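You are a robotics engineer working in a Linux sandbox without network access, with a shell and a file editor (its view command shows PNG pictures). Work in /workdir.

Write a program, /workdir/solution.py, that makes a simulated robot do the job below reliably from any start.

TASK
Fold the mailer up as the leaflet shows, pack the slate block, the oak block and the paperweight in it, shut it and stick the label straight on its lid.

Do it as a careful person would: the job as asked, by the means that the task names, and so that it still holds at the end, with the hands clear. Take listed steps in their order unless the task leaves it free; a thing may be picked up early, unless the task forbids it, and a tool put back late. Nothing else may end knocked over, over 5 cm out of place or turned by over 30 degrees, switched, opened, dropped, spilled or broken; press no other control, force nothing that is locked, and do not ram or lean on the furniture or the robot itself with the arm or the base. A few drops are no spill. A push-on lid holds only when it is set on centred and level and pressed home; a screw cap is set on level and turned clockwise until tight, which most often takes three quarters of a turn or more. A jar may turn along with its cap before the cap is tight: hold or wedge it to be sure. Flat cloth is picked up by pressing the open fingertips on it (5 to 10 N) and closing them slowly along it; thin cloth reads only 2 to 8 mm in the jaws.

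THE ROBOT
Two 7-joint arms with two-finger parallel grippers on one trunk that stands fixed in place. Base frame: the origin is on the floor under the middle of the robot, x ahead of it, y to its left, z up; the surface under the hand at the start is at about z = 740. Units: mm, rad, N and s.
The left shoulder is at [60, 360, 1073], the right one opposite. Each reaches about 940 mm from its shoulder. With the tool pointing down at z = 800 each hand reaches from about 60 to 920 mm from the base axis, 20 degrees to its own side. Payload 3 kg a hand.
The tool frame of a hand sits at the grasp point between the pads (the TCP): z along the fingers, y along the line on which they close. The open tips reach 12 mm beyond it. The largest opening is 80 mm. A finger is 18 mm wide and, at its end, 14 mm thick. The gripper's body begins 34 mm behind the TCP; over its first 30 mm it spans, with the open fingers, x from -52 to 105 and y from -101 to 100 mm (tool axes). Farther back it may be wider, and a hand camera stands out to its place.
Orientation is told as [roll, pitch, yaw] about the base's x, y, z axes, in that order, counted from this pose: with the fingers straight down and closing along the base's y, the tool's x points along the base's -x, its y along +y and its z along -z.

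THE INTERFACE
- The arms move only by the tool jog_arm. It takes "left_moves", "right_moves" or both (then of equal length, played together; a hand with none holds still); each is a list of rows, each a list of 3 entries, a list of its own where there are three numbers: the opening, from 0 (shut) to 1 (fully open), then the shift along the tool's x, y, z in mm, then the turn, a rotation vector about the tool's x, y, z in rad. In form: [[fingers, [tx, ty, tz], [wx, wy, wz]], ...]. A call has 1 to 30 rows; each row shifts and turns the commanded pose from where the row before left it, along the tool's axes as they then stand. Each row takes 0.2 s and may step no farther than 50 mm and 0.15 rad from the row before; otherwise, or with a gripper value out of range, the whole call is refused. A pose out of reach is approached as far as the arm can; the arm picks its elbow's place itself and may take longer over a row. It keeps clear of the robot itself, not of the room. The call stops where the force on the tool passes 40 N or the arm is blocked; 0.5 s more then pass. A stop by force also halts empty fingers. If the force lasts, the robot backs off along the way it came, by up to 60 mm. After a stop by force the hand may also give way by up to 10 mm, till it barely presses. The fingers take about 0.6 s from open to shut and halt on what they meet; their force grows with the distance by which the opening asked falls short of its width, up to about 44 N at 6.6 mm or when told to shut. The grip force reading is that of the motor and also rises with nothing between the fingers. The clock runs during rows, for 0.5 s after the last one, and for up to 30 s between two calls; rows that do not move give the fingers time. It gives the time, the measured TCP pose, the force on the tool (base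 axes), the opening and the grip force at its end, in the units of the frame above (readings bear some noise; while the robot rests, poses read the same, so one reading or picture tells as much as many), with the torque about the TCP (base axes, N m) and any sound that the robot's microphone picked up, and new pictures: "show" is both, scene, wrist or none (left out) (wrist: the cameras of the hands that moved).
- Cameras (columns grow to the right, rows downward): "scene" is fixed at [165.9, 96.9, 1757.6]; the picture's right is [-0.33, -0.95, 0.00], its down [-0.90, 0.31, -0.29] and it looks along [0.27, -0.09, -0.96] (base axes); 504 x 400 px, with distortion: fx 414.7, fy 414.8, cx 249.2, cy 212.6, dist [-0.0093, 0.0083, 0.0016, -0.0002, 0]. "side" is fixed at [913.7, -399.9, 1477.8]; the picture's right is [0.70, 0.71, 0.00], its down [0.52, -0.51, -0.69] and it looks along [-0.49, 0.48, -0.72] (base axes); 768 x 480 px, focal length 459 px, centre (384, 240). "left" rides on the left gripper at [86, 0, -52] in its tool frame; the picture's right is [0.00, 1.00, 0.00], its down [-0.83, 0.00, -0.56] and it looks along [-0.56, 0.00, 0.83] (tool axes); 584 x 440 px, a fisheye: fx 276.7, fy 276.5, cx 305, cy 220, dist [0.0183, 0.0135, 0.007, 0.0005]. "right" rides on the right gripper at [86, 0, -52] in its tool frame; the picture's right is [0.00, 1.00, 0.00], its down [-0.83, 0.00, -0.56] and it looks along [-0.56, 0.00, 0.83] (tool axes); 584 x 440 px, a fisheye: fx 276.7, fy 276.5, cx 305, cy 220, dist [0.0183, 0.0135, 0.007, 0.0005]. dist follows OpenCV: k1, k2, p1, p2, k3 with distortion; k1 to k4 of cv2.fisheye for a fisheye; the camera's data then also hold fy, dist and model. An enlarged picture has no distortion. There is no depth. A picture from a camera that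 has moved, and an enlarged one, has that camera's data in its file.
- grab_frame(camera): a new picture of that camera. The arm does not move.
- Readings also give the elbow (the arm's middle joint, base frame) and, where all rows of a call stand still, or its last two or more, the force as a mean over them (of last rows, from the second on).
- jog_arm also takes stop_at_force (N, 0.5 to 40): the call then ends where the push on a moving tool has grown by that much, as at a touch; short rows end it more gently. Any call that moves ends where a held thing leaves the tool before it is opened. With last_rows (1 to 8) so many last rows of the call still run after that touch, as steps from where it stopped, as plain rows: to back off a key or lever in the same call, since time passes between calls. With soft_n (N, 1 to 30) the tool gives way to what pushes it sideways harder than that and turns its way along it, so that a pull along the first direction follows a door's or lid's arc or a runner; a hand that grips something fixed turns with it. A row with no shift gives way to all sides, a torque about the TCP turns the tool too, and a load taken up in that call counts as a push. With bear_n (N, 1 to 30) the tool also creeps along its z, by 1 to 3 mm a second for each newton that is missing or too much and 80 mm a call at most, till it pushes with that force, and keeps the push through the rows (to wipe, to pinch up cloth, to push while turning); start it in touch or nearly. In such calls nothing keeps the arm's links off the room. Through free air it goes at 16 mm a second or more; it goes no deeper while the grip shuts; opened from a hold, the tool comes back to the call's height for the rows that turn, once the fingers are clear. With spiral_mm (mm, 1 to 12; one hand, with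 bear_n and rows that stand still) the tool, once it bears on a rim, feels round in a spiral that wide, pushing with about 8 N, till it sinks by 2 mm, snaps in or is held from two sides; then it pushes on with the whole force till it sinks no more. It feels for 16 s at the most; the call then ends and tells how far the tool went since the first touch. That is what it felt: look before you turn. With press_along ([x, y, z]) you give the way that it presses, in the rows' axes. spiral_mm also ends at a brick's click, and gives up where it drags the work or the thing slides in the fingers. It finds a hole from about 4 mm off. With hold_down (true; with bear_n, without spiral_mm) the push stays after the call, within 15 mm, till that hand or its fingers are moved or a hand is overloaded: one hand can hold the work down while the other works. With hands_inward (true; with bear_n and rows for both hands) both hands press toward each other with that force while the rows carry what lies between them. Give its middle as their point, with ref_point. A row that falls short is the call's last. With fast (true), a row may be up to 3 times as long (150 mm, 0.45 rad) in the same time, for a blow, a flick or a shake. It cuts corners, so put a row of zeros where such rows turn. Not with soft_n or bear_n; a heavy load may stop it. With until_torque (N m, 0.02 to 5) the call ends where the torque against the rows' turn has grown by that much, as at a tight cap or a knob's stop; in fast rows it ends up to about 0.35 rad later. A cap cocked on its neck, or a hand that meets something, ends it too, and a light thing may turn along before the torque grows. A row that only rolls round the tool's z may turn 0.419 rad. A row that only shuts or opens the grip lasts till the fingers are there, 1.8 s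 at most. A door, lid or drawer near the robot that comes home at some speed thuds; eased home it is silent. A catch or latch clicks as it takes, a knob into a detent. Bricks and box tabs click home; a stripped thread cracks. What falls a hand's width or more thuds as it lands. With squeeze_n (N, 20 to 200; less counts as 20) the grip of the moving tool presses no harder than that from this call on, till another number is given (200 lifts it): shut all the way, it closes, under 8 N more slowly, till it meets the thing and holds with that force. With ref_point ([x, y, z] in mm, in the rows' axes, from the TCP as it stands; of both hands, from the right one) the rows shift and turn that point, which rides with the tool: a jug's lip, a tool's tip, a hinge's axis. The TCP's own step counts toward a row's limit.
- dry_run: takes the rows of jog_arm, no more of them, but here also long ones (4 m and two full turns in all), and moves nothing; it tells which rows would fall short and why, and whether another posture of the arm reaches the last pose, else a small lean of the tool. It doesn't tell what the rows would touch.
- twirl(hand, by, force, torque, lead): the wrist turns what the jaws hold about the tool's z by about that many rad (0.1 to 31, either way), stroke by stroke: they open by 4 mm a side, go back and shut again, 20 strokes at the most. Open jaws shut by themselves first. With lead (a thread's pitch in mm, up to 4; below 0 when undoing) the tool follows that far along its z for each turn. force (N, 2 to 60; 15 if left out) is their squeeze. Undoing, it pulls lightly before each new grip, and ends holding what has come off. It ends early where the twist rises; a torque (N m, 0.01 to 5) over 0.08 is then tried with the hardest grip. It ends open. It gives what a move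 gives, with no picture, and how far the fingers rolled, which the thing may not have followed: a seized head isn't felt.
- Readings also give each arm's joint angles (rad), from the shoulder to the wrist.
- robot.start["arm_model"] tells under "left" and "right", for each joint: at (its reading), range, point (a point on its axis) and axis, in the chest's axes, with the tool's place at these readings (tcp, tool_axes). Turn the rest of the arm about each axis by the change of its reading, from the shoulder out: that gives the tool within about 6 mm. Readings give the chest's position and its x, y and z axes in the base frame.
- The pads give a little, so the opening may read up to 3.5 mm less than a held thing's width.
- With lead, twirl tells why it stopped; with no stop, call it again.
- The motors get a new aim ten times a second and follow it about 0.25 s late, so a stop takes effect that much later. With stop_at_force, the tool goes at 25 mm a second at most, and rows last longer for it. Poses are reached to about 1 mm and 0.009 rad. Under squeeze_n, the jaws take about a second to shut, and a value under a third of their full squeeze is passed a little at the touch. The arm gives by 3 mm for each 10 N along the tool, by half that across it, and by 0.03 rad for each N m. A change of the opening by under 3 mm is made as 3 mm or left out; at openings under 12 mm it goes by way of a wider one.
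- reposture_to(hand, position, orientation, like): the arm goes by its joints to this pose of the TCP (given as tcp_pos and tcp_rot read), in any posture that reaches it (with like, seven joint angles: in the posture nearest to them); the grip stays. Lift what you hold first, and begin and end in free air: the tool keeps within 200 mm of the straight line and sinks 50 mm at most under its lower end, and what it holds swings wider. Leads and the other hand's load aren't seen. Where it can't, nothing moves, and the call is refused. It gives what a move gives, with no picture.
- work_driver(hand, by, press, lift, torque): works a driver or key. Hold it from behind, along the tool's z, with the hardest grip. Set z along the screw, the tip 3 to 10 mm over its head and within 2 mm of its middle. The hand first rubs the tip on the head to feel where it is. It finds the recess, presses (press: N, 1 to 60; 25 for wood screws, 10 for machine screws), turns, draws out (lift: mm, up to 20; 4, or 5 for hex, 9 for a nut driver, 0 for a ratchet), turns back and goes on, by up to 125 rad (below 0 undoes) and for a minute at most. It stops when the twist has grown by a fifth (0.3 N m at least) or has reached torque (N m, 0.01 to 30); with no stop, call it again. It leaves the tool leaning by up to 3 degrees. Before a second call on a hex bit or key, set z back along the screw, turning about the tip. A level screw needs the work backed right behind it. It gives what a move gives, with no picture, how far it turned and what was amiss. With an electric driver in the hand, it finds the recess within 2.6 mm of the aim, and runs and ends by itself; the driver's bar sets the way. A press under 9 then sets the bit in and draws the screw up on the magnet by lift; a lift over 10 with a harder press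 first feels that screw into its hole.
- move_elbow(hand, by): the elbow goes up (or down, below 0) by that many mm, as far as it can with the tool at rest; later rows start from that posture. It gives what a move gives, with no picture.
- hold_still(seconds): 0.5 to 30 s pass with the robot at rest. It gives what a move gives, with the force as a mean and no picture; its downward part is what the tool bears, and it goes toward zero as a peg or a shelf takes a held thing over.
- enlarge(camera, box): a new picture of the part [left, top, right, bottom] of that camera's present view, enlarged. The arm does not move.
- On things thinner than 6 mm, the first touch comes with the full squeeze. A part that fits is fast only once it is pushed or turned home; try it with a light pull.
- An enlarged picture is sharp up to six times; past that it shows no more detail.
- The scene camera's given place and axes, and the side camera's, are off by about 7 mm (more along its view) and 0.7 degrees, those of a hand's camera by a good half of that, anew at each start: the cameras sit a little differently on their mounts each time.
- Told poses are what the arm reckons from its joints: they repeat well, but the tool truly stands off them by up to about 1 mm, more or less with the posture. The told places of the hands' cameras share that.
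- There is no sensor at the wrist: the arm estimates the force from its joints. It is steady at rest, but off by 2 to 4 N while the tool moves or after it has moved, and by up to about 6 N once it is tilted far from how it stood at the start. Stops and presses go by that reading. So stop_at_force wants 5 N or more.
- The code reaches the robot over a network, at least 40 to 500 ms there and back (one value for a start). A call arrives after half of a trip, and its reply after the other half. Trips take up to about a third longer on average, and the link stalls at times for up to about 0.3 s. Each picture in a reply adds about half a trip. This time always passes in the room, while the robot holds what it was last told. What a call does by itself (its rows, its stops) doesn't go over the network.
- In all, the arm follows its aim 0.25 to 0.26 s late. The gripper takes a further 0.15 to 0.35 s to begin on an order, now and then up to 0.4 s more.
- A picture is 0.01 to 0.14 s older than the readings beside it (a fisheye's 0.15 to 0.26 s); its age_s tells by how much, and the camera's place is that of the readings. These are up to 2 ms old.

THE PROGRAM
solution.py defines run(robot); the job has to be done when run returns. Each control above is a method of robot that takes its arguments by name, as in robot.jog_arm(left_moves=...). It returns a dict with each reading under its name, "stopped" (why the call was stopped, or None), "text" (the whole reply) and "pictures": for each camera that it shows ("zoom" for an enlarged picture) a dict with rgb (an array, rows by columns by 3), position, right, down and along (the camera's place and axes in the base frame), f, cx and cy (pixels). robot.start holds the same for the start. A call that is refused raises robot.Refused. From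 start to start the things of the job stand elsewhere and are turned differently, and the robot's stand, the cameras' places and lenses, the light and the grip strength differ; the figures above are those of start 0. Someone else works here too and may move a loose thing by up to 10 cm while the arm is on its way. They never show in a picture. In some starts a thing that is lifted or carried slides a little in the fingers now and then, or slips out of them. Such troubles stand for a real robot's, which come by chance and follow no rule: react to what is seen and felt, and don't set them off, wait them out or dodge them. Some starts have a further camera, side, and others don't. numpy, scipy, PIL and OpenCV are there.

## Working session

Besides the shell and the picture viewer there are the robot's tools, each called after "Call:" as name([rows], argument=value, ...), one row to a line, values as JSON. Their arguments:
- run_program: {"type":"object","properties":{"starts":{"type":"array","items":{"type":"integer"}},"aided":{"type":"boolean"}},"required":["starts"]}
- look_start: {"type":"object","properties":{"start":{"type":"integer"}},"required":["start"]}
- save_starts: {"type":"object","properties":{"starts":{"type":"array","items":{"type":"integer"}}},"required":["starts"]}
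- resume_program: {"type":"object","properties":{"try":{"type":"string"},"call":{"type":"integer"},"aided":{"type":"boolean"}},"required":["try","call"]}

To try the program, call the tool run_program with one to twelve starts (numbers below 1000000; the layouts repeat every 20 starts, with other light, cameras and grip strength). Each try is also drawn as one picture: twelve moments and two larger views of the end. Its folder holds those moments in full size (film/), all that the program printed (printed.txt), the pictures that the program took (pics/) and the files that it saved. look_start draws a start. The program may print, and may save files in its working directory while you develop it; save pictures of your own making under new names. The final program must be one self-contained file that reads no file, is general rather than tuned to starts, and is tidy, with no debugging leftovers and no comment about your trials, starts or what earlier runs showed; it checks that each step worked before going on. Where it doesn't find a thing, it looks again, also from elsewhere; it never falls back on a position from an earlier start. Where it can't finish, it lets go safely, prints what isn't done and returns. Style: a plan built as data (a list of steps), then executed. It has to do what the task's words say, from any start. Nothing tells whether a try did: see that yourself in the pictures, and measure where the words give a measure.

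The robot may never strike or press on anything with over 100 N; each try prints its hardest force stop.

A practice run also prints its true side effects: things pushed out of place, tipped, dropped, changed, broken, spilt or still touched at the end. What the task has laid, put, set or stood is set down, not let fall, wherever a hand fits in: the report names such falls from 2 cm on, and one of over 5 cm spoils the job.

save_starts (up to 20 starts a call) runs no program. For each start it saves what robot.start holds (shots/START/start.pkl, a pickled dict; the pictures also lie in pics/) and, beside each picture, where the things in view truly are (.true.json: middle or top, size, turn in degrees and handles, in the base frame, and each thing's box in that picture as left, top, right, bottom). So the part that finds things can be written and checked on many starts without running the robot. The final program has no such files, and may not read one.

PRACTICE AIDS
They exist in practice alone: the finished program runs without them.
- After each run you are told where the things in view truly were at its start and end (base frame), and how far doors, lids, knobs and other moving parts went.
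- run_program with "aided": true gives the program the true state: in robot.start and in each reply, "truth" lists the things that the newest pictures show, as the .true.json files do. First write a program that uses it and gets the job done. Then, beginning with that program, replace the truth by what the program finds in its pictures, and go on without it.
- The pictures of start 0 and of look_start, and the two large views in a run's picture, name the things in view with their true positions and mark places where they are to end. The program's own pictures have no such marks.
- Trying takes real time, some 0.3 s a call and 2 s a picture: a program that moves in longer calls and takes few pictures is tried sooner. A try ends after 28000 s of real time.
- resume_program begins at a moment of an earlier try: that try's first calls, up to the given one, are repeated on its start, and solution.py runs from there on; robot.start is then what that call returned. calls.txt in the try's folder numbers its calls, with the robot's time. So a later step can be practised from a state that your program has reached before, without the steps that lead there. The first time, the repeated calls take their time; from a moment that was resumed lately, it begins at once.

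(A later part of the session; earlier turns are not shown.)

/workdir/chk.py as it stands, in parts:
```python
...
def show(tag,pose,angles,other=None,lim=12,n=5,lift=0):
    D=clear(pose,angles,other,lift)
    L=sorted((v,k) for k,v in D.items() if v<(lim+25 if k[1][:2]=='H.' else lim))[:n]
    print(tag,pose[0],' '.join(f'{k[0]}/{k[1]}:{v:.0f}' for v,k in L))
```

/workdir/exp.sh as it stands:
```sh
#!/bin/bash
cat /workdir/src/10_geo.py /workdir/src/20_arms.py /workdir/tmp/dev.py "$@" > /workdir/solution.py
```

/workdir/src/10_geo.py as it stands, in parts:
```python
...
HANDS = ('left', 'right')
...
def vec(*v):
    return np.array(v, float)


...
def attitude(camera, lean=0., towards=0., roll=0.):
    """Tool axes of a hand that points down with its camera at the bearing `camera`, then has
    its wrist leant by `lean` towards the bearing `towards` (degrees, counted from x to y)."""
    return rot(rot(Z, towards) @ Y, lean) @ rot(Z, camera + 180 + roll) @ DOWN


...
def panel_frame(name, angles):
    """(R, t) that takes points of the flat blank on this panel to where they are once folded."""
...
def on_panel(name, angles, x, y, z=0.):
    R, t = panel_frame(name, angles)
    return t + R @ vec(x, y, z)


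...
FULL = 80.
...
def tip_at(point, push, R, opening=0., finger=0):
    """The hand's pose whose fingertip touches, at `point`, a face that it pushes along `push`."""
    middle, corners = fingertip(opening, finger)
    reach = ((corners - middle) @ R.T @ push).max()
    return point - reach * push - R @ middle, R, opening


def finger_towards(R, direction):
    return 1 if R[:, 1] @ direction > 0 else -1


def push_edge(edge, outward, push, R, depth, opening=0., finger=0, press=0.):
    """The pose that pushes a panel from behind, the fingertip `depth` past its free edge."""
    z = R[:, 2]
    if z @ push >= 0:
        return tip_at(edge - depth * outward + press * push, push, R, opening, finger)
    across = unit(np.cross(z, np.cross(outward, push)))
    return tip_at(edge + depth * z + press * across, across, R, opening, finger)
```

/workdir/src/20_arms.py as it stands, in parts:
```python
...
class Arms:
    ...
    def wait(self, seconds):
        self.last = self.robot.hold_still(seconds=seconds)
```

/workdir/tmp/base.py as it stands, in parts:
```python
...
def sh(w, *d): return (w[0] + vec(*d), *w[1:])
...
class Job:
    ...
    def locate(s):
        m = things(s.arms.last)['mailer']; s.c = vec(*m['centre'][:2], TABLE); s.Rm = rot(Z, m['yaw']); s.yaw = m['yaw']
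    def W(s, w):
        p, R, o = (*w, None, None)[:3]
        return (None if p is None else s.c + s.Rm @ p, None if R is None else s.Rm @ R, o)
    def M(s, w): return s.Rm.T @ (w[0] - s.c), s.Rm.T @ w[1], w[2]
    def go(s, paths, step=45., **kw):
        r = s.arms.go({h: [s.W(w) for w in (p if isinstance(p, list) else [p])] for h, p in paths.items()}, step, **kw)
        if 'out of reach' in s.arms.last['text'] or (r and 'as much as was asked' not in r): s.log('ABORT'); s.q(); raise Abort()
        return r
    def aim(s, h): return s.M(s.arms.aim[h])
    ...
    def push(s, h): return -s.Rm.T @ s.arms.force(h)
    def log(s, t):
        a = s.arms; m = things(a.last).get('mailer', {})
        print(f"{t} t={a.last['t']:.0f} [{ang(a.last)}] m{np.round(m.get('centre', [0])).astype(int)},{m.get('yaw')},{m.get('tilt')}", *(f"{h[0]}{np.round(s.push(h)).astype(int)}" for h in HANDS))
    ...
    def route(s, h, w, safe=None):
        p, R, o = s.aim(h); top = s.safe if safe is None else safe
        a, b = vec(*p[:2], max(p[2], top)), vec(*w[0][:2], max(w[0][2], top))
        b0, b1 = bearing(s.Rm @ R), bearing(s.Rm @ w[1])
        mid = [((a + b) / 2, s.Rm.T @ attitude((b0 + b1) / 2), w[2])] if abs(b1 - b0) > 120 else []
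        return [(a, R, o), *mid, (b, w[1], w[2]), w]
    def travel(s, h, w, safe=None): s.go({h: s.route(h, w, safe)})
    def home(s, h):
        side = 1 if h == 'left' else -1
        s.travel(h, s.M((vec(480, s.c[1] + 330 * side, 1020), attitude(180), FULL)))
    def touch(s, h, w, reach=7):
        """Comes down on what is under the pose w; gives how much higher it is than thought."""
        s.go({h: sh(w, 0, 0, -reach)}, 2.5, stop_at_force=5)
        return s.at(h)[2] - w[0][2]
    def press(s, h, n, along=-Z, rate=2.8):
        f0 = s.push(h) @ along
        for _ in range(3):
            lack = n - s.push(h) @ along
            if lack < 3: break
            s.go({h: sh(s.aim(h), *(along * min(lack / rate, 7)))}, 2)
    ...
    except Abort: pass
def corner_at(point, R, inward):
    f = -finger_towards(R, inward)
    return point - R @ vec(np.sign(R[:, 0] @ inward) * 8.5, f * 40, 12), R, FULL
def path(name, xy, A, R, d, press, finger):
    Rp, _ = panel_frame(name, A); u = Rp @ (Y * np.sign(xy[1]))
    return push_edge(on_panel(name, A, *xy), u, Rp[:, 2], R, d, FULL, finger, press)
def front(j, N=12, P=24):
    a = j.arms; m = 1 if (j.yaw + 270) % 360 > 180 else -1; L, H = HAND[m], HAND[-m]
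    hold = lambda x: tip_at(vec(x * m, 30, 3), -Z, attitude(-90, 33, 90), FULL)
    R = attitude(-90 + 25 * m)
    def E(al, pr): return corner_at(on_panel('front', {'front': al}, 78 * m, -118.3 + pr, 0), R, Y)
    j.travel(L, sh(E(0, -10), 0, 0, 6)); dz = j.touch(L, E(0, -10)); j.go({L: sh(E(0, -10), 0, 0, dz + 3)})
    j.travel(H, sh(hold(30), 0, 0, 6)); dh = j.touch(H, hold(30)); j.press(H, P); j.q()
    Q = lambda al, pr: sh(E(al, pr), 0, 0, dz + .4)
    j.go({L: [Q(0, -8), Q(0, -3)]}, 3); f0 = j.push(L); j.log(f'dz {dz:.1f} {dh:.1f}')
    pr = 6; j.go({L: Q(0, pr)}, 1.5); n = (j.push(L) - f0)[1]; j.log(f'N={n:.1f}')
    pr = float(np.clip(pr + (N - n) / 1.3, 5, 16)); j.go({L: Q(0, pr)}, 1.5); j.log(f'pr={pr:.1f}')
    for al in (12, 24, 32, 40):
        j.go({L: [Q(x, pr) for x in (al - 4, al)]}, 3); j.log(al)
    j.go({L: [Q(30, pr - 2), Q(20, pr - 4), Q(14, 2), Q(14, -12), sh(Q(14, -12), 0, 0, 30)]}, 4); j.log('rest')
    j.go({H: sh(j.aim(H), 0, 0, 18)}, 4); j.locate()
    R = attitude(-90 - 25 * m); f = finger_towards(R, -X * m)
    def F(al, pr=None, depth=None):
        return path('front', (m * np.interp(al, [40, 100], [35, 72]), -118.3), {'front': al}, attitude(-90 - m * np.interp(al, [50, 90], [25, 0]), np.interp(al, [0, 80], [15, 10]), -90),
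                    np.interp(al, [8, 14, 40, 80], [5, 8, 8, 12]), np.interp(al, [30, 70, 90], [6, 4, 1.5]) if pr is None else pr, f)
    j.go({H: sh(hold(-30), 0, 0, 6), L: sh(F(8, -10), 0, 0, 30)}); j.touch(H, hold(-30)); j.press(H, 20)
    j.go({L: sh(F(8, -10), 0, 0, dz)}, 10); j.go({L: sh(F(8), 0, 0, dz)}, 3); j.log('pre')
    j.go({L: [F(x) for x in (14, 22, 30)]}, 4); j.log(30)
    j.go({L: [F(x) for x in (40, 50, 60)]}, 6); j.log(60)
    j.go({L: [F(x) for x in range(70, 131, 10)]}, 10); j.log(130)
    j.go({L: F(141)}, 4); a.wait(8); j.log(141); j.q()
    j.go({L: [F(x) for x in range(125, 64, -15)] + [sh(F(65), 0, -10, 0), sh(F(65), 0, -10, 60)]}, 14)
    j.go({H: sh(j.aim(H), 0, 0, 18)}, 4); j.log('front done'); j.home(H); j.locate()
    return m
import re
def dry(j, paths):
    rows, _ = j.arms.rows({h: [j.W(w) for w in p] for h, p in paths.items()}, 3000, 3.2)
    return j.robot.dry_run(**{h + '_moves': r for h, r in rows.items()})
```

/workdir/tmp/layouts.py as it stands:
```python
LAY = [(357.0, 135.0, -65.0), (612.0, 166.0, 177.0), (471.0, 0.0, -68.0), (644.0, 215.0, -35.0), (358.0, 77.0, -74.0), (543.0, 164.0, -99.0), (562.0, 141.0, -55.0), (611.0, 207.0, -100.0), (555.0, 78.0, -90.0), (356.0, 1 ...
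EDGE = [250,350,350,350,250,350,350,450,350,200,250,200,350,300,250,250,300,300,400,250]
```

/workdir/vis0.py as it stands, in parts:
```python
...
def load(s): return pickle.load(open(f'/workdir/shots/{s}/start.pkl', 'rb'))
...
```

Call:
run_program(starts=[8], aided=true)

```text
start 8: the program crashed; ended at 5 s after 14 calls; force stops 0; side effects: none; picture: runs/025_start8/film.png
truly, at the start (base frame, mm): mailer middle [555.0, 78.0, 741.0], turned -90.0 degrees; slate block middle [777.0, -94.0, 748.0], turned -9.0 degrees; mailer inside top [559.0, 78.0, 743.0], turned -90.0 degrees; oak block middle [777.0, -162.0, 748.0], turned 4.0 degrees; paperweight middle [607.0, -241.0, 749.0], turned -11.0 degrees; label middle [692.0, 383.0, 815.0], turned -107.0 degrees; mailer left front ear middle [473.0, 191.0, 741.0], turned to -0.0 degrees (shut 90.0, open 0.0); mailer left outer wall middle [556.0, 205.0, 741.0], turned to -0.0 degrees (shut 90.0, open 0.0); mailer left wall top middle [556.0, 242.0, 741.0], turned to -0.0 degrees (shut 90.0, open 0.0); mailer left inner wall middle [557.0, 278.0, 741.0], turned to -0.0 degrees (shut 90.0, open 0.0); mailer front wall middle [471.0, 78.0, 741.0], turned to 0.0 degrees (shut 90.0, open 0.0); mailer left back ear middle [640.0, 190.0, 741.0], turned to 0.0 degrees (shut 90.0, open 0.0); mailer back wall middle [640.0, 77.0, 741.0], turned to -0.0 degrees (shut 90.0, open 0.0); mailer right inner wall middle [554.0, -122.0, 741.0], turned to -0.0 degrees (shut 90.0, open 0.0); mailer right wall top middle [554.0, -86.0, 741.0], turned to -0.0 degrees (shut 90.0, open 0.0); mailer right outer wall middle [554.0, -49.0, 741.0], turned to -0.0 degrees (shut 90.0, open 0.0)
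truly, at the end (base frame, mm): mailer middle [555.0, 78.0, 741.0], turned -90.0 degrees; slate block middle [777.0, -94.0, 748.0], turned -9.0 degrees; mailer inside top [559.0, 78.0, 743.0], turned -90.0 degrees; oak block middle [777.0, -162.0, 748.0], turned 4.0 degrees; paperweight middle [607.0, -241.0, 749.0], turned -11.0 degrees; label middle [692.0, 383.0, 815.0], turned -107.0 degrees; polishing cloth middle [485.0, -504.0, 861.0], its own corners [[386.0, -397.0, 861.0], [375.0, -591.0, 861.0], [572.0, -604.0, 862.0], [583.0, -410.0, 862.0]], 100% lying open; silver polish tin lid middle [655.0, -500.0, 879.0], turned -90.0 degrees; silver polish tin middle [655.0, -500.0, 870.0], turned -90.0 degrees; mailer left inner wall middle [557.0, 278.0, 741.0], turned to -0.0 degrees (shut 90.0, open 0.0); mailer right inner wall middle [554.0, -122.0, 741.0], turned to -0.0 degrees (shut 90.0, open 0.0); mailer left wall top middle [556.0, 242.0, 741.0], turned to -0.0 degrees (shut 90.0, open 0.0); mailer right wall top middle [554.0, -86.0, 741.0], turned to -0.0 degrees (shut 90.0, open 0.0); mailer left front ear middle [473.0, 191.0, 741.0], turned to -0.0 degrees (shut 90.0, open 0.0); mailer left outer wall middle [556.0, 205.0, 741.0], turned to -0.0 degrees (shut 90.0, open 0.0); label feeder middle [731.0, 371.0, 777.0], turned -107.0 degrees
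truly, parts that move: mailer left front ear turns from 90 (shut) to 0 (open) degrees: -0 at the start, -0 to -0 on the way, -0 at the end; mailer left outer wall turns from 90 (shut) to 0 (open) degrees: -0 at the start, -0 to -0 on the way, -0 at the end; mailer left wall top turns from 90 (shut) to 0 (open) degrees: -0 at the start, -0 to -0 on the way, -0 at the end; mailer left inner wall turns from 90 (shut) to 0 (open) degrees: -0 at the start, -0 to -0 on the way, -0 at the end; mailer front wall turns from 90 (shut) to 0 (open) degrees: 0 at the start, 0 to 0 on the way, 0 at the end; mailer left back ear turns from 90 (shut) to 0 (open) degrees: 0 at the start, 0 to 0 on the way, 0 at the end; mailer back wall turns from 90 (shut) to 0 (open) degrees: -0 at the start, -0 to -0 on the way, -0 at the end; mailer right inner wall turns from 90 (shut) to 0 (open) degrees: -0 at the start, -0 to -0 on the way, -0 at the end
Traceback (most recent call last):
  File "solution.py", line 253, in run
    try: main(Job(robot))
         ~~~~^^^^^^^^^^^^
  File "solution.py", line 319, in main
    out += ' ' + ''.join(ok([F(8), F(50), F(90), F(141)], hold(-30 * m, d)) for d in (-25, 0, 25))
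                 ~~~~~~~^^^^^^^^^^^^^^^^^^^^^^^^^^^^^^^^^^^^^^^^^^^^^^^^^^^^^^^^^^^^^^^^^^^^^^^^^^
  File "solution.py", line 319, in <genexpr>
    out += ' ' + ''.join(ok([F(8), F(50), F(90), F(141)], hold(-30 * m, d)) for d in (-25, 0, 25))
                         ~~^^^^^^^^^^^^^^^^^^^^^^^^^^^^^^^^^^^^^^^^^^^^^^^^
  File "solution.py", line 307, in ok
    return '+' if r['every row is in reach'] else 'o' if 'other arm' in t else 'b' if 'body' in t else 's' if 'stretched' in t else 'j'
                  ~^^^^^^^^^^^^^^^^^^^^^^^^^
KeyError: 'every row is in reach'
```

```bash
cd /workdir && sed -i "s/'+' if r\['every row is in reach'\]/'+' if 'every row is in reach' in t/" tmp/e17.py && ./exp.sh tmp/base.py tmp/layouts.py tmp/e17.py
```

```text
(no output)
```

Call:
run_program(starts=[8], aided=true)

```text
start 8: the program ran to its end; ended at 130 s after 649 calls; force stops 0; side effects: none; picture: runs/026_start8/film.png
truly, at the start (base frame, mm): mailer middle [555.0, 78.0, 741.0], turned -90.0 degrees; slate block middle [777.0, -94.0, 748.0], turned -9.0 degrees; mailer inside top [559.0, 78.0, 743.0], turned -90.0 degrees; oak block middle [777.0, -162.0, 748.0], turned 4.0 degrees; paperweight middle [607.0, -241.0, 749.0], turned -11.0 degrees; label middle [692.0, 383.0, 815.0], turned -107.0 degrees; mailer left front ear middle [473.0, 191.0, 741.0], turned to -0.0 degrees (shut 90.0, open 0.0); mailer left outer wall middle [556.0, 205.0, 741.0], turned to -0.0 degrees (shut 90.0, open 0.0); mailer left wall top middle [556.0, 242.0, 741.0], turned to -0.0 degrees (shut 90.0, open 0.0); mailer left inner wall middle [557.0, 278.0, 741.0], turned to -0.0 degrees (shut 90.0, open 0.0); mailer front wall middle [471.0, 78.0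, 741.0], turned to 0.0 degrees (shut 90.0, open 0.0); mailer left back ear middle [640.0, 190.0, 741.0], turned to 0.0 degrees (shut 90.0, open 0.0); mailer back wall middle [640.0, 77.0, 741.0], turned to -0.0 degrees (shut 90.0, open 0.0); mailer right inner wall middle [554.0, -122.0, 741.0], turned to -0.0 degrees (shut 90.0, open 0.0); mailer right wall top middle [554.0, -86.0, 741.0], turned to -0.0 degrees (shut 90.0, open 0.0); mailer right outer wall middle [554.0, -49.0, 741.0], turned to -0.0 degrees (shut 90.0, open 0.0)
truly, at the end (base frame, mm): mailer middle [555.0, 78.0, 741.0], turned -90.0 degrees; slate block middle [777.0, -94.0, 748.0], turned -9.0 degrees; mailer inside top [559.0, 78.0, 743.0], turned -90.0 degrees; oak block middle [777.0, -162.0, 748.0], turned 4.0 degrees; paperweight middle [607.0, -241.0, 749.0], turned -11.0 degrees; label middle [692.0, 383.0, 815.0], turned -107.0 degrees; polishing cloth middle [485.0, -504.0, 861.0], its own corners [[386.0, -397.0, 861.0], [375.0, -591.0, 861.0], [572.0, -604.0, 862.0], [583.0, -410.0, 862.0]], 100% lying open; silver polish tin lid middle [655.0, -500.0, 879.0], turned -90.0 degrees; silver polish tin middle [655.0, -500.0, 870.0], turned -90.0 degrees; mailer left inner wall middle [557.0, 278.0, 741.0], turned to -0.0 degrees (shut 90.0, open 0.0); mailer right inner wall middle [554.0, -122.0, 741.0], turned to -0.0 degrees (shut 90.0, open 0.0); mailer left wall top middle [556.0, 242.0, 741.0], turned to -0.0 degrees (shut 90.0, open 0.0); mailer right wall top middle [554.0, -86.0, 741.0], turned to -0.0 degrees (shut 90.0, open 0.0); mailer left front ear middle [473.0, 191.0, 741.0], turned to -0.0 degrees (shut 90.0, open 0.0); mailer left outer wall middle [556.0, 205.0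, 741.0], turned to -0.0 degrees (shut 90.0, open 0.0); label feeder middle [731.0, 371.0, 777.0], turned -107.0 degrees
truly, parts that move: mailer left front ear turns from 90 (shut) to 0 (open) degrees: -0 at the start, -0 to -0 on the way, -0 at the end; mailer left outer wall turns from 90 (shut) to 0 (open) degrees: -0 at the start, -0 to -0 on the way, -0 at the end; mailer left wall top turns from 90 (shut) to 0 (open) degrees: -0 at the start, -0 to -0 on the way, -0 at the end; mailer left inner wall turns from 90 (shut) to 0 (open) degrees: -0 at the start, -0 to -0 on the way, -0 at the end; mailer front wall turns from 90 (shut) to 0 (open) degrees: 0 at the start, 0 to 0 on the way, 0 at the end; mailer left back ear turns from 90 (shut) to 0 (open) degrees: 0 at the start, 0 to 0 on the way, 0 at the end; mailer back wall turns from 90 (shut) to 0 (open) degrees: -0 at the start, -0 to -0 on the way, -0 at the end; mailer right inner wall turns from 90 (shut) to 0 (open) degrees: -0 at the start, -0 to -0 on the way, -0 at the end
 0 (357, 135, -65)   right: p1 +++ +++ p2 +++ +++ bbb bbb  left: p1 joo jjo p2 ooo ooo jjo jjo
 1 (612, 166, 177)   left: p1 +++ +++ p2 o++ o++ +++ +++
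 2 (471, 0, -68)   right: p1 +++ +++ p2 +++ +++ +++ +++  left: p1 ooo +++ p2 +oo ooo ++o ++o
 3 (644, 215, -35)   right: p1 +++ +++ p2 sss sss +++ +++
 4 (358, 77, -74)   right: p1 +++ +++ p2 +++ +++ bbb bbb  left: p1 ojj +++ p2 +++ ++o jjj bbb
 5 (543, 164, -99)   right: p1 +++ ooo p2 o++ o++ +++ o++  left: p1 ++o +ss p2 oos oos ++s ++s
 6 (562, 141, -55)   right: p1 +++ +++ p2 +++ +++ +++ +++  left: p1 ooo sso p2 ooo oos sso sso
 7 (611, 207, -100)   right: p1 +++ ooo p2 o++ o++ oss oos  left: p1 sso sss p2 ooo ooo sss sss
 8 (555, 78, -90)   right: p1 +++ o++ p2 +++ +++ ooo ooo  left: p1 +oo +ss p2 ooo ooo +++ +++
 9 (356, 194, -97)   right: p1 +++ oo+ p2 o++ o++ bbb o+o  left: p1 +++ jjo p2 jjj jjj bbb bbb
10 (387, 94, -128)   right: p1 +++ ooo p2 o++ o++ ooo ooo  left: p1 +++ +++ p2 jjj bbb jjj ooo
11 (350, 243, -115)   right: p1 +++ ooo p2 ooo ooo ooo ooo  left: p1 ojj jjj p2 bbb jjj jjj bbb
12 (484, 141, -129)   right: p1 +++ ooo p2 o++ o++ ooo ooo  left: p1 +++ +++ p2 +++ +++ ++o +++
13 (459, 174, 150)   left: p1 +++ ooo p2 ooo ooo +++ +++
14 (364, 50, -78)   right: p1 +++ +++ p2 +++ +++ +++ +++  left: p1 ooj +++ p2 +++ ++o jjj +++
15 (375, 118, -120)   right: p1 +++ o+o p2 bbb bbb ooo ooo  left: p1 +++ o++ p2 jjj bbb jjj jjj
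16 (525, 28, -2)   right: p1 +++ +++ p2 +++ +++ +++ +++
17 (535, 118, -71)   right: p1 +++ +++ p2 +++ +++ +++ +++  left: p1 ooo +ss p2 ooo ooo +so +so
18 (523, 149, -88)   right: p1 +++ +++ p2 o++ o++ +++ +++  left: p1 +oo +ss p2 ooo ooo ++s ++s
19 (381, 53, -71)   right: p1 +++ +++ p2 +++ +++ +++ +++  left: p1 +oo +++ p2 ++o ++j +++ +++
```

```bash
cd /workdir && cat > tmp/d2.py <<'EOF'
import sys; sys.path.insert(0,'/workdir')
from chk import *
m=1
def F(al, lean=6):
    R = attitude(-90 + m * np.interp(al,[90,141],[25,15]), lean, -90); A={'front':al}; Rp,_=panel_frame('front',A)
    f=-finger_towards(R,Y); c=vec(np.sign(R[:,0]@Y)*8.7,f*40,12); e=on_panel('front',A,80*m,-118.3)
    d=np.interp(al,[8,14,40,80],[5,8,8,12])
    pt=e+d*(R[:,2] if al+lean<90 else Rp[:,1])
    return (pt-R@c,R,80),A
for d in (-25,0,25):
  hold=tip_at(vec(-30,28,3),-Z,attitude(-90+d,33,90+d),80)
  for a in (8,30,70,90,110,125,141):
    p,A=F(a)
    if d==0 or a==141: show(f'{d} front {a}',p,A,hold); show('    hold',hold,A)
EOF
python3 tmp/d2.py
```

```text
-25 front 141 [120.9  -9.2  49.3] f+1/front:1 bb/H.body:6 f+1/front ear+:7 f+1/H.body:8 body/H.body:10
    hold [-27.2  33.9  17.8] f+1/floor:0 f+1/back:0 f-1/floor:0 f-1/table:3 f+1/table:3
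0 front 8 [ 119.9 -109.6   17.2] f+1/front:0 f+1/table:2 f-1/table:6 f+1/front ear+:10 f-1/front ear+:11
    hold [-30.   34.5  17.8] f+1/floor:1 f-1/floor:1 f+1/table:3 f-1/table:3 f+1/outer-:8
0 front 30 [ 119.9 -101.5   38.5] f+1/front:0 f+1/front ear+:10
    hold [-30.   34.5  17.8] f+1/floor:1 f-1/floor:1 f+1/table:3 f-1/table:3 f+1/outer-:8
0 front 70 [119.9 -66.9  65.7] f+1/front:0 f+1/front ear+:9
    hold [-30.   34.5  17.8] f+1/floor:1 f-1/floor:1 f+1/table:3 f-1/table:3 f+1/outer-:8
0 front 90 [119.9 -45.3  69.2] f+1/front:1 f+1/front ear+:9
    hold [-30.   34.5  17.8] f+1/floor:1 f-1/floor:1 f+1/table:3 f-1/table:3 f+1/outer-:8
0 front 110 [120.5 -29.2  66.1] f+1/front:1 f+1/front ear+:8
    hold [-30.   34.5  17.8] f+1/floor:1 f-1/floor:1 f+1/table:3 f-1/table:3 f+1/outer-:8
0 front 125 [120.7 -18.4  59.6] f+1/front:1 f+1/front ear+:8 body/H.cam:29 bb/H.body:31
    hold [-30.   34.5  17.8] f+1/floor:1 f-1/floor:1 f+1/table:3 f-1/table:3 f+1/outer-:8
0 front 141 [120.9  -9.2  49.3] f+1/front:1 f+1/front ear+:7 bb/H.body:20 body/H.cam:29 body/H.strut:33
    hold [-30.   34.5  17.8] f+1/floor:1 f-1/floor:1 f+1/table:3 f-1/table:3 f+1/outer-:8
25 front 141 [120.9  -9.2  49.3] f+1/front:1 f+1/front ear+:7 body/H.cam:12 body/H.strut:34
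    hold [-32.8  33.9  17.8] f-1/back:0 f-1/floor:0 f+1/floor:0 f+1/table:3 f-1/table:3
```

```bash
cd /workdir && python3 - <<'EOF'
s=open('tmp/base.py').read()
i=s.index('def corner_at'); s=s[:i]
s=s.replace("""    def home(s, h):
        side = 1 if h == 'left' else -1
        s.travel(h, s.M((vec(480, s.c[1] + 330 * side, 1020), attitude(180), FULL)))
""","""    def routes(s, goals):
        R = {h: s.route(h, w) for h, w in goals.items()}; n = max(map(len, R.values()))
        return {h: r[:1] * (n - len(r)) + r for h, r in R.items()}
    def home(s, *hands):
        s.go(s.routes({h: s.M((vec(450, 430 if h == 'left' else -300, 1000), attitude(180), FULL)) for h in hands or HANDS}))
    def reaches(s, paths):
        R = s.routes({h: p[0] for h, p in paths.items()})
        rows, _ = s.arms.rows({h: [s.W(w) for w in R[h] + p[1:]] for h, p in paths.items()}, 3000, 3.2)
        return 'every row is in reach' in s.robot.dry_run(**{h + '_moves': r for h, r in rows.items()})['text']
""")
s+='''
def corner_at(point, R, inward):
    f = -finger_towards(R, inward)
    return point - R @ vec(np.sign(R[:, 0] @ inward) * 8.6, f * 40, 12), R, FULL
def floor_hold(x, turn): return tip_at(vec(x, 28, 3), -Z, attitude(-90 + turn, 33, 90 + turn), FULL)
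def pairs(j):
    order = [('right', 'left', 1), ('right', 'left', -1), ('left', 'right', -1), ('left', 'right', 1)]
    return order if (j.yaw + 270) % 360 > 130 else order[2:] + order[:2]
def front1(j, N=12, P=24):
    j.home()
    def E(al, pr, m): return corner_at(on_panel('front', {'front': al}, 78 * m, -118.3 + pr, 0), attitude(-90 + 25 * m), Y)
    L, H, m, d = next((L, H, m, d) for L, H, m in pairs(j) for d in (0, 25, -25) if j.reaches({L: [E(0, -10, m), E(40, 10, m)], H: [floor_hold(30 * m, d)]}))
    print(L, m, d); hold = floor_hold(30 * m, d)
    j.go(j.routes({L: sh(E(0, -10, m), 0, 0, 6), H: sh(hold, 0, 0, 6)}))
    dz = j.touch(L, E(0, -10, m)); j.go({L: sh(E(0, -10, m), 0, 0, dz + 3)})
    dh = j.touch(H, hold); j.press(H, P)
    Q = lambda al, pr: sh(E(al, pr, m), 0, 0, dz + .4)
    j.go({L: [Q(0, -8), Q(0, -3)]}, 3); f0 = j.push(L); j.log(f'dz {dz:.1f} {dh:.1f}')
    pr = 6; j.go({L: Q(0, pr)}, 1.5); n = (j.push(L) - f0)[1]; j.log(f'N={n:.1f}')
    pr = float(np.clip(pr + (N - n) / 1.3, 5, 16)); j.go({L: Q(0, pr)}, 1.5); j.log(f'pr={pr:.1f}')
    for al in (12, 24, 32, 40):
        j.go({L: [Q(x, pr) for x in (al - 4, al)]}, 3); j.log(al)
    j.go({L: [Q(30, pr - 2), Q(20, pr - 4), Q(14, 2), Q(14, -12), sh(Q(14, -12), 0, 0, 30)]}, 4); j.log('rest')
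    j.go({H: sh(j.aim(H), 0, 0, 18)}, 4); j.locate()
def front2(j):
    j.home()
    def F(al, m, g, pr=None):
        R = attitude(-90 + m * g * np.interp(al, [90, 141], [25, 12]), 8, -90); A = {'front': al}; Rp, _ = panel_frame('front', A)
        x = 80 if g > 0 else np.interp(al, [40, 100], [35, 72])
        pr = np.interp(al, [30, 70, 90], [6, 4, 1.5]) if pr is None else pr
        return push_edge(on_panel('front', A, m * x, -118.3), -Rp[:, 1], Rp[:, 2], R, np.interp(al, [8, 14, 40, 80], [5, 8, 8, 12]), FULL, finger_towards(R, -X * m), pr)
    L, H, m, g, d = next((L, H, m, g, d) for L, H, m in pairs(j) for g in (1, -1) for d in (0, 25) if j.reaches({L: [F(a, m, g) for a in (8, 50, 90, 141)], H: [floor_hold(-40 * m, d * m)]}))
    print(L, m, g, d); hold = floor_hold(-40 * m, d * m); G = lambda al, pr=None: F(al, m, g, pr)
    j.go(j.routes({L: sh(G(8, -10), 0, 0, 6), H: sh(hold, 0, 0, 6)}))
    j.touch(H, hold); j.press(H, 20)
    j.go({L: [G(8, -10), G(8)]}, 3); j.log('pre')
    j.go({L: [G(x) for x in (14, 22, 30)]}, 4); j.log(30)
    j.go({L: [G(x) for x in (40, 50, 60)]}, 6); j.log(60)
    j.go({L: [G(x) for x in range(70, 131, 10)]}, 10); j.log(130)
    j.go({L: G(141)}, 4); j.arms.wait(8); j.log(141)
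    j.go({L: [G(x) for x in range(125, 64, -15)] + [sh(G(65), 0, -10, 0), sh(G(65), 0, -10, 60)]}, 14)
    j.go({H: sh(j.aim(H), 0, 0, 18)}, 4); j.log('front done'); j.locate()
'''
open('tmp/base.py','w').write(s)
EOF
cat > tmp/e16.py <<'EOF'
def main(j):
    front1(j); front2(j)
EOF
./exp.sh tmp/base.py tmp/e16.py
```

```text
(no output)
```

Call:
run_program(starts=[15,13,7], aided=true)

```text
start 15: the program ran to its end; ended at 65 s after 29 calls; force stops 0; side effects: none; picture: runs/027_start15/film.png
truly, at the start (base frame, mm): mailer middle [375.0, 118.0, 741.0], turned -120.0 degrees; slate block middle [679.0, -91.0, 748.0], turned 163.0 degrees; mailer inside top [378.0, 116.0, 743.0], turned -120.0 degrees; oak block middle [614.0, -231.0, 748.0], turned -137.0 degrees; paperweight middle [527.0, -216.0, 749.0], turned 97.0 degrees; label middle [612.0, 353.0, 815.0], turned -58.0 degrees; label feeder middle [646.0, 375.0, 777.0], turned -58.0 degrees; mailer left lid wing middle [574.0, 127.0, 741.0], turned to 0.0 degrees (shut 90.0, open 0.0); mailer left back ear middle [503.0, 174.0, 741.0], turned to 0.0 degrees (shut 90.0, open 0.0); mailer left inner wall middle [474.0, 291.0, 741.0], turned to -0.0 degrees (shut 90.0, open 0.0); mailer leaflet middle [884.0, 149.0, 873.0], turned -100.0 degrees; mailer left wall top middle [456.0, 260.0, 741.0], turned to -0.0 degrees (shut 90.0, open 0.0); mailer left outer wall middle [438.0, 228.0, 741.0], turned to -0.0 degrees (shut 90.0, open 0.0); mailer lid middle [521.0, 34.0, 741.0], turned to -0.0 degrees (shut 90.0, open 0.0); silver polish tin lid middle [555.0, -500.0, 879.0], turned -90.0 degrees; silver polish tin middle [555.0, -500.0, 870.0], turned -90.0 degrees
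truly, at the end (base frame, mm): mailer middle [378.0, 115.0, 742.0], turned -119.0 degrees; slate block middle [679.0, -91.0, 748.0], turned 163.0 degrees; mailer inside top [382.0, 113.0, 743.0], turned -119.0 degrees; oak block middle [614.0, -231.0, 748.0], turned -137.0 degrees; paperweight middle [527.0, -216.0, 749.0], turned 97.0 degrees; label middle [612.0, 353.0, 815.0], turned -58.0 degrees; mailer back wall middle [453.0, 74.0, 742.0], turned to 0.0 degrees (shut 90.0, open 0.0); mailer right front ear middle [274.0, 44.0, 773.0], turned to -0.9 degrees (shut 90.0, open 0.0); mailer left back ear middle [506.0, 174.0, 742.0], turned to 0.1 degrees (shut 90.0, open 0.0); mailer front wall middle [329.0, 143.0, 774.0], turned to 81.4 degrees (shut 90.0, open 0.0); mailer left outer wall middle [440.0, 227.0, 742.0], turned to 0.1 degrees (shut 90.0, open 0.0); mailer left front ear middle [383.0, 241.0, 773.0], turned to -0.9 degrees (shut 90.0, open 0.0); mailer left wall top middle [458.0, 259.0, 742.0], turned to -0.0 degrees (shut 90.0, open 0.0); mailer lid middle [526.0, 34.0, 742.0], turned to -0.0 degrees (shut 90.0, open 0.0); mailer right outer wall middle [317.0, 4.0, 742.0], turned to 0.0 degrees (shut 90.0, open 0.0); mailer right wall top middle [299.0, -28.0, 742.0], turned to -0.0 degrees (shut 90.0, open 0.0)
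truly, parts that move: mailer left lid wing turns from 90 (shut) to 0 (open) degrees: 0 at the start, 0 to 0 on the way, 0 at the end; mailer left back ear turns from 90 (shut) to 0 (open) degrees: 0 at the start, 0 to 0.1 on the way, 0.1 at the end; mailer left inner wall turns from 90 (shut) to 0 (open) degrees: -0 at the start, -0 to -0 on the way, -0 at the end; mailer left wall top turns from 90 (shut) to 0 (open) degrees: -0 at the start, -0 to -0 on the way, -0 at the end; mailer left outer wall turns from 90 (shut) to 0 (open) degrees: -0 at the start, -0 to 0.4 on the way, 0.1 at the end; mailer lid turns from 90 (shut) to 0 (open) degrees: -0 at the start, -0 to -0 on the way, -0 at the end; mailer left front ear turns from 90 (shut) to 0 (open) degrees: -0 at the start, -6.2 to -0 on the way, -0.9 at the end; mailer right lid wing turns from 90 (shut) to 0 (open) degrees: 0 at the start, 0 to 0 on the way, 0 at the end
right 1 0
dz -7.3 0.3 t=14 [] m[375 118 741],-120.0,0 l[  0   7 -24] r[0 0 0]
N=5.6 t=16 [] m[376 117 741],-120.0,0 l[  0   3 -22] r[-2  6  0]
pr=10.9 t=18 [] m[378 116 741],-119.0,0 l[  1  -4 -19] r[-2 10  0]
12 t=19 [F=9] m[378 115 742],-119.0,0 l[  1  -4 -19] r[-2 12  1]
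24 t=21 [B=2 F=15] m[379 115 743],-119.0,2 l[  1  -6 -19] r[-3 13  1]
32 t=22 [F=26] m[379 115 741],-119.0,0 l[  1  -7 -18] r[-2 11  0]
40 t=24 [F=33] m[379 115 741],-119.0,0 l[  1  -7 -18] r[-5 12 -1]
rest t=29 [F=13] m[379 115 741],-119.0,0 l[  1  -6 -19] r[-1  0  0]
right 1 1 0
pre t=43 [F=13] m[378 116 741],-119.0,0 l[ -1   5 -20] r[0 4 0]
30 t=46 [F=28] m[378 115 743],-119.0,1 l[  0   3 -20] r[-1  4  2]
60 t=47 [F=56] m[379 115 742],-119.0,1 l[  0   2 -19] r[-1  6  0]
130 t=50 [F=128] m[379 115 741],-119.0,0 l[  1   1 -18] r[ 0  3 -3]
141 t=60 [F=138 lFe=-6 rFe=-6] m[379 115 741],-119.0,0 l[  0   0 -18] r[ 1  4 -3]
front done t=65 [F=81] m[378 115 742],-119.0,0 l[ 0  0 -1] r[-1  1  1]

start 13: the program ran to its end; ended at 5 s after 6 calls; force stops 0; side effects: none; picture: runs/027_start13/film.png
truly, at the start (base frame, mm): mailer middle [459.0, 174.0, 741.0], turned 150.0 degrees; slate block middle [719.0, -74.0, 748.0], turned 42.0 degrees; mailer inside top [457.0, 171.0, 743.0], turned 150.0 degrees; oak block middle [639.0, -233.0, 748.0], turned 38.0 degrees; paperweight middle [542.0, -130.0, 749.0], turned -57.0 degrees; label middle [643.0, 427.0, 815.0], turned -67.0 degrees; mailer front wall middle [502.0, 247.0, 741.0], turned to 0.0 degrees (shut 90.0, open 0.0); mailer left front ear middle [598.0, 189.0, 741.0], turned to -0.0 degrees (shut 90.0, open 0.0); mailer right front ear middle [404.0, 303.0, 741.0], turned to -0.0 degrees (shut 90.0, open 0.0); lamp plug middle [740.0, -410.0, 932.0], turned 0.0 degrees; mailer left outer wall middle [568.0, 110.0, 741.0], turned to -0.0 degrees (shut 90.0, open 0.0); mailer right outer wall middle [349.0, 239.0, 741.0], turned to -0.0 degrees (shut 90.0, open 0.0); mailer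 back wall middle [416.0, 101.0, 741.0], turned to -0.0 degrees (shut 90.0, open 0.0); mailer left wall top middle [600.0, 91.0, 741.0], turned to -0.0 degrees (shut 90.0, open 0.0); silver polish tin lid middle [605.0, -450.0, 879.0], turned -90.0 degrees; mailer right wall top middle [318.0, 257.0, 741.0], turned to -0.0 degrees (shut 90.0, open 0.0)
truly, at the end (base frame, mm): mailer middle [459.0, 174.0, 741.0], turned 150.0 degrees; slate block middle [719.0, -74.0, 748.0], turned 42.0 degrees; mailer inside top [457.0, 171.0, 743.0], turned 150.0 degrees; oak block middle [639.0, -233.0, 748.0], turned 38.0 degrees; paperweight middle [542.0, -130.0, 749.0], turned -57.0 degrees; label middle [643.0, 427.0, 815.0], turned -67.0 degrees; polishing cloth middle [435.0, -454.0, 861.0], its own corners [[336.0, -347.0, 861.0], [325.0, -541.0, 861.0], [522.0, -554.0, 862.0], [533.0, -360.0, 862.0]], 100% lying open; silver polish tin lid middle [605.0, -450.0, 879.0], turned -90.0 degrees; silver polish tin middle [605.0, -450.0, 870.0], turned -90.0 degrees; mailer right front ear middle [404.0, 303.0, 741.0], turned to -0.0 degrees (shut 90.0, open 0.0); lamp plug middle [740.0, -410.0, 932.0], turned 0.0 degrees; mailer front wall middle [502.0, 247.0, 741.0], turned to 0.0 degrees (shut 90.0, open 0.0); label feeder middle [680.0, 443.0, 777.0], turned -67.0 degrees; battery middle [428.0, -611.0, 891.0], turned -90.0 degrees; battery middle [483.0, -611.0, 891.0], turned -90.0 degrees; mailer right outer wall middle [349.0, 239.0, 741.0], turned to -0.0 degrees (shut 90.0, open 0.0)
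truly, parts that move: mailer front wall turns from 90 (shut) to 0 (open) degrees: 0 at the start, 0 to 0 on the way, 0 at the end; mailer left front ear turns from 90 (shut) to 0 (open) degrees: -0 at the start, -0 to -0 on the way, -0 at the end; mailer right front ear turns from 90 (shut) to 0 (open) degrees: -0 at the start, -0 to -0 on the way, -0 at the end; mailer left outer wall turns from 90 (shut) to 0 (open) degrees: -0 at the start, -0 to -0 on the way, -0 at the end; mailer right outer wall turns from 90 (shut) to 0 (open) degrees: -0 at the start, -0 to -0 on the way, -0 at the end; mailer back wall turns from 90 (shut) to 0 (open) degrees: -0 at the start, -0 to -0 on the way, -0 at the end; mailer left wall top turns from 90 (shut) to 0 (open) degrees: -0 at the start, -0 to -0 on the way, -0 at the end; mailer right wall top turns from 90 (shut) to 0 (open) degrees: -0 at the start, -0 to -0 on the way, -0 at the end
left 1 0
NOTE 5.2 the left forearm leant on something, up to 50 N
STOP 5.2 stopped in row 2 (left hand): the arm was blocked (forearm on something outside); the commanded pose is now the measured one
ABORT t=5 [] m[459 174 741],150.0,0 l[-1 -1 -1] r[0 1 1]
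   q l[0.6, -0.5, -0.8, 2.6, -0.5, 0.9, 0.2] r[0.2, -0.4, 0.0, 2.7, 0.0, 0.8, 0.2]

start 7: the program ran to its end; ended at 74 s after 31 calls; force stops 0; side effects: none; picture: runs/027_start7/film.png
truly, at the start (base frame, mm): mailer middle [611.0, 207.0, 742.0], turned -100.0 degrees; slate block middle [701.0, -182.0, 748.0], turned -124.0 degrees; mailer inside top [615.0, 207.0, 743.0], turned -100.0 degrees; oak block middle [681.0, -299.0, 748.0], turned -125.0 degrees; paperweight middle [767.0, -47.0, 749.0], turned -128.0 degrees; label middle [755.0, 388.0, 815.0], turned -102.0 degrees; mailer front wall middle [527.0, 222.0, 742.0], turned to 0.0 degrees (shut 90.0, open 0.0); mailer left front ear middle [548.0, 333.0, 742.0], turned to -0.0 degrees (shut 90.0, open 0.0); mailer right inner wall middle [576.0, 11.0, 742.0], turned to 0.0 degrees (shut 90.0, open 0.0); mailer right front ear middle [509.0, 111.0, 742.0], turned to -0.0 degrees (shut 90.0, open 0.0); mailer right wall top middle [583.0, 46.0, 742.0], turned to 0.0 degrees (shut 90.0, open 0.0); mailer left outer wall middle [633.0, 332.0, 742.0], turned to -0.0 degrees (shut 90.0, open 0.0); polishing cloth middle [585.0, -505.0, 861.0], its own corners [[486.0, -397.0, 861.0], [475.0, -591.0, 861.0], [672.0, -604.0, 862.0], [683.0, -410.0, 862.0]], 100% lying open; mailer left wall top middle [639.0, 369.0, 742.0], turned to 0.0 degrees (shut 90.0, open 0.0); mailer right outer wall middle [589.0, 82.0, 742.0], turned to -0.0 degrees (shut 90.0, open 0.0); mailer left inner wall middle [645.0, 404.0, 741.0], turned to 0.0 degrees (shut 90.0, open 0.0)
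truly, at the end (base frame, mm): mailer middle [615.0, 206.0, 742.0], turned -100.0 degrees; slate block middle [701.0, -182.0, 748.0], turned -124.0 degrees; mailer inside top [619.0, 206.0, 743.0], turned -100.0 degrees; oak block middle [681.0, -299.0, 748.0], turned -125.0 degrees; paperweight middle [767.0, -47.0, 749.0], turned -128.0 degrees; label middle [755.0, 388.0, 815.0], turned -102.0 degrees; mailer back wall middle [699.0, 192.0, 742.0], turned to 0.0 degrees (shut 90.0, open 0.0); mailer right front ear middle [541.0, 105.0, 773.0], turned to -0.9 degrees (shut 90.0, open 0.0); mailer left back ear middle [717.0, 303.0, 742.0], turned to 0.1 degrees (shut 90.0, open 0.0); mailer left outer wall middle [637.0, 331.0, 742.0], turned to 0.0 degrees (shut 90.0, open 0.0); mailer front wall middle [560.0, 216.0, 774.0], turned to 82.0 degrees (shut 90.0, open 0.0); mailer left front ear middle [579.0, 327.0, 773.0], turned to -0.9 degrees (shut 90.0, open 0.0); mailer left wall top middle [643.0, 368.0, 742.0], turned to -0.0 degrees (shut 90.0, open 0.0); mailer right outer wall middle [594.0, 81.0, 742.0], turned to 0.0 degrees (shut 90.0, open 0.0); mailer lid middle [781.0, 178.0, 742.0], turned to -0.0 degrees (shut 90.0, open 0.0); mailer right wall top middle [587.0, 45.0, 742.0], turned to -0.0 degrees (shut 90.0, open 0.0)
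truly, parts that move: mailer front wall turns from 90 (shut) to 0 (open) degrees: 0 at the start, 0 to 138.8 on the way, 82 at the end; mailer left front ear turns from 90 (shut) to 0 (open) degrees: -0 at the start, -7.8 to -0 on the way, -0.9 at the end; mailer right inner wall turns from 90 (shut) to 0 (open) degrees: 0 at the start, 0 to 0 on the way, -0 at the end; mailer right front ear turns from 90 (shut) to 0 (open) degrees: -0 at the start, -7.8 to -0 on the way, -0.9 at the end; mailer right wall top turns from 90 (shut) to 0 (open) degrees: 0 at the start, 0 to 0 on the way, -0 at the end; mailer left outer wall turns from 90 (shut) to 0 (open) degrees: -0 at the start, -0 to 0.2 on the way, 0 at the end; mailer left wall top turns from 90 (shut) to 0 (open) degrees: 0 at the start, 0 to 0 on the way, -0 at the end; mailer right outer wall turns from 90 (shut) to 0 (open) degrees: -0 at the start, -0 to 0.1 on the way, 0 at the end
right 1 0
dz 0.4 1.0 t=16 [] m[612 207 741],-100.0,0 l[  0   8 -23] r[-1 -1 -1]
N=4.1 t=18 [] m[613 207 741],-100.0,0 l[ -1   4 -21] r[-1  3 -3]
pr=12.1 t=20 [] m[615 207 741],-100.0,0 l[ -1  -2 -18] r[-3 11 -5]
12 t=22 [F=8] m[615 206 741],-100.0,0 l[ -1  -3 -17] r[-2  8  1]
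24 t=24 [F=15] m[616 206 742],-100.0,1 l[ -1  -4 -18] r[-3 12 -1]
32 t=26 [F=25] m[616 206 741],-100.0,0 l[ -1  -6 -16] r[-3 10 -3]
40 t=28 [F=27] m[617 206 741],-100.0,0 l[ -1  -5 -16] r[-3 10 -2]
rest t=33 [F=11] m[616 206 741],-100.0,0 l[ -1  -5 -17] r[ 0 -1 -1]
right 1 1 0
pre t=50 [F=11] m[613 207 741],-100.0,0 l[  1   8 -20] r[-3  5 -7]
30 t=53 [F=23] m[615 206 742],-100.0,1 l[  0   5 -19] r[-1  2  1]
60 t=55 [F=54] m[616 206 741],-100.0,0 l[  0   3 -18] r[-2  4 -2]
130 t=58 [F=128] m[616 206 741],-100.0,0 l[  0   3 -18] r[ 0  2 -2]
141 t=68 [F=139 lFe=-8 rFe=-8] m[616 206 741],-100.0,0 l[  0   2 -17] r[-1  4 -4]
front done t=74 [F=82] m[615 206 742],-100.0,0 l[0 0 0] r[-1 -2  0]
```

```bash
cd /workdir && cat runs/027_start13/calls.txt; ls runs/027_start13/film; python3 - <<'EOF'
from vis0 import *
for s in range(20):
    d=load(s); print(s, d['left_tcp_pos'], d['left_joint angles'], d['left_elbow'], d['right_tcp_pos'], d['right_elbow'], d['chest position'])
EOF
```

```text
1 2.1 s jog_arm
2 2.3 s dry_run
3 2.5 s dry_run
4 2.8 s dry_run
5 3.0 s dry_run
6 5.2 s jog_arm
00_0s.png
01_0s.png
02_0s.png
03_5s.png
04_5s.png
05_5s.png
06_5s.png
07_5s.png
08_5s.png
09_5s.png
10_5s.png
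11_5s.png
0 [510.2, 319.4, 1005.4] [0.014, -0.201, 0.075, 2.477, 0.019, 0.864, 0.077] [77.9, 354.0, 1398.8] [494.2, -173.8, 1011.4] [90.0, -342.0, 1398.1] [0.2, 0.1, 1073.1]
1 [537.5, 312.8, 1056.6] [0.012, -0.185, 0.082, 2.32, 0.017, 1.007, 0.084] [82.1, 353.0, 1399.1] [556.8, -197.9, 1067.3] [117.0, -339.9, 1393.9] [-0.0, 0.0, 1073.1]
2 [637.4, 228.5, 1063.8] [0.124, 0.14, 0.103, 1.909, -0.016, 1.094, 0.234] [183.1, 336.0, 1373.9] [610.8, -301.7, 999.7] [173.1, -348.9, 1378.9] [0.1, 0.0, 1073.0]
3 [468.2, 321.2, 1032.3] [-0.002, -0.372, 0.094, 2.567, 0.044, 0.946, 0.061] [22.2, 352.1, 1397.0] [409.0, -32.8, 1052.7] [76.9, -343.8, 1399.1] [-0.0, 0.0, 1073.1]
4 [551.5, 198.1, 1047.0] [0.213, -0.065, 0.105, 2.21, 0.009, 0.997, 0.312] [118.1, 339.2, 1394.0] [515.9, -183.1, 1006.3] [109.0, -338.0, 1395.0] [-0.2, -0.1, 1073.0]
5 [497.3, 305.2, 1055.5] [0.049, -0.304, 0.072, 2.442, 0.026, 1.004, 0.103] [44.0, 355.1, 1399.2] [584.4, -186.6, 1018.1] [160.0, -329.0, 1382.1] [0.0, -0.0, 1073.1]
6 [615.7, 320.6, 1043.3] [0.093, 0.056, -0.023, 2.075, 0.002, 1.011, 0.07] [160.1, 353.1, 1383.9] [573.6, -231.5, 990.4] [154.0, -338.0, 1385.0] [0.0, -0.0, 1073.0]
7 [440.7, 271.5, 1082.3] [0.098, -0.496, 0.12, 2.536, 0.063, 1.1, 0.173] [-19.0, 358.0, 1390.2] [574.5, -164.5, 1071.8] [140.0, -330.0, 1388.1] [-0.0, -0.1, 1072.9]
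8 [481.5, 205.4, 996.3] [0.251, -0.194, 0.099, 2.498, 0.026, 0.838, 0.332] [77.1, 347.1, 1399.0] [556.4, -163.1, 1068.8] [125.9, -333.1, 1392.1] [-0.0, -0.1, 1073.1]
9 [451.7, 311.5, 993.0] [0.042, -0.358, 0.084, 2.667, 0.038, 0.829, 0.094] [26.0, 354.0, 1398.1] [661.2, -152.9, 1017.8] [228.1, -309.1, 1348.0] [-0.1, -0.1, 1072.9]
10 [482.4, 249.4, 1032.4] [0.113, -0.288, 0.138, 2.487, 0.047, 0.942, 0.22] [48.0, 350.1, 1399.0] [617.7, -237.3, 1070.5] [162.0, -339.1, 1381.8] [0.0, 0.0, 1073.0]
11 [498.3, 432.6, 981.3] [-0.182, -0.18, 0.017, 2.527, 0.005, 0.796, -0.168] [85.0, 363.1, 1399.0] [561.7, 12.7, 1004.8] [200.0, -263.0, 1352.1] [0.0, -0.0, 1073.1]
12 [587.9, 299.7, 1051.0] [0.068, -0.026, 0.045, 2.155, 0.002, 1.014, 0.112] [134.1, 351.0, 1390.9] [639.0, -267.6, 1026.7] [189.0, -341.9, 1372.0] [-0.1, 0.1, 1073.0]
13 [513.1, 262.9, 988.2] [0.122, -0.138, 0.089, 2.461, 0.017, 0.819, 0.199] [96.9, 347.8, 1397.0] [620.2, -171.2, 1025.5] [189.1, -321.1, 1370.1] [0.1, 0.2, 1073.0]
14 [597.6, 356.4, 1077.0] [0.009, -0.033, -0.002, 2.093, 0.0, 1.082, 0.005] [132.0, 359.8, 1392.0] [562.1, -177.8, 1061.3] [127.9, -334.0, 1391.0] [0.0, 0.0, 1073.0]
15 [635.1, 230.4, 992.8] [0.143, 0.206, 0.082, 2.011, -0.021, 0.925, 0.236] [203.1, 333.1, 1365.1] [659.1, -212.8, 1035.4] [211.1, -328.0, 1361.1] [0.0, -0.1, 1073.0]
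16 [629.7, 240.2, 1032.5] [0.12, 0.138, 0.089, 1.997, -0.016, 1.007, 0.216] [182.9, 338.0, 1375.0] [540.8, -189.4, 1016.9] [123.1, -336.0, 1392.9] [0.0, 0.0, 1073.2]
17 [590.6, 291.2, 1021.8] [0.096, 0.017, 0.033, 2.182, -0.002, 0.944, 0.129] [147.1, 348.9, 1387.9] [584.8, -215.6, 1003.8] [160.2, -334.0, 1383.0] [0.0, 0.1, 1072.9]
18 [624.6, 306.4, 1047.5] [0.094, 0.08, 0.0, 2.032, 0.0, 1.03, 0.096] [167.0, 350.1, 1381.0] [539.6, -125.2, 1046.7] [129.9, -325.2, 1389.8] [-0.1, -0.0, 1072.9]
19 [636.0, 276.5, 1009.9] [0.094, 0.164, 0.051, 2.023, -0.01, 0.955, 0.15] [192.0, 343.1, 1371.0] [545.2, -252.9, 977.4] [132.8, -342.9, 1391.0] [0.2, 0.1, 1073.0]
```

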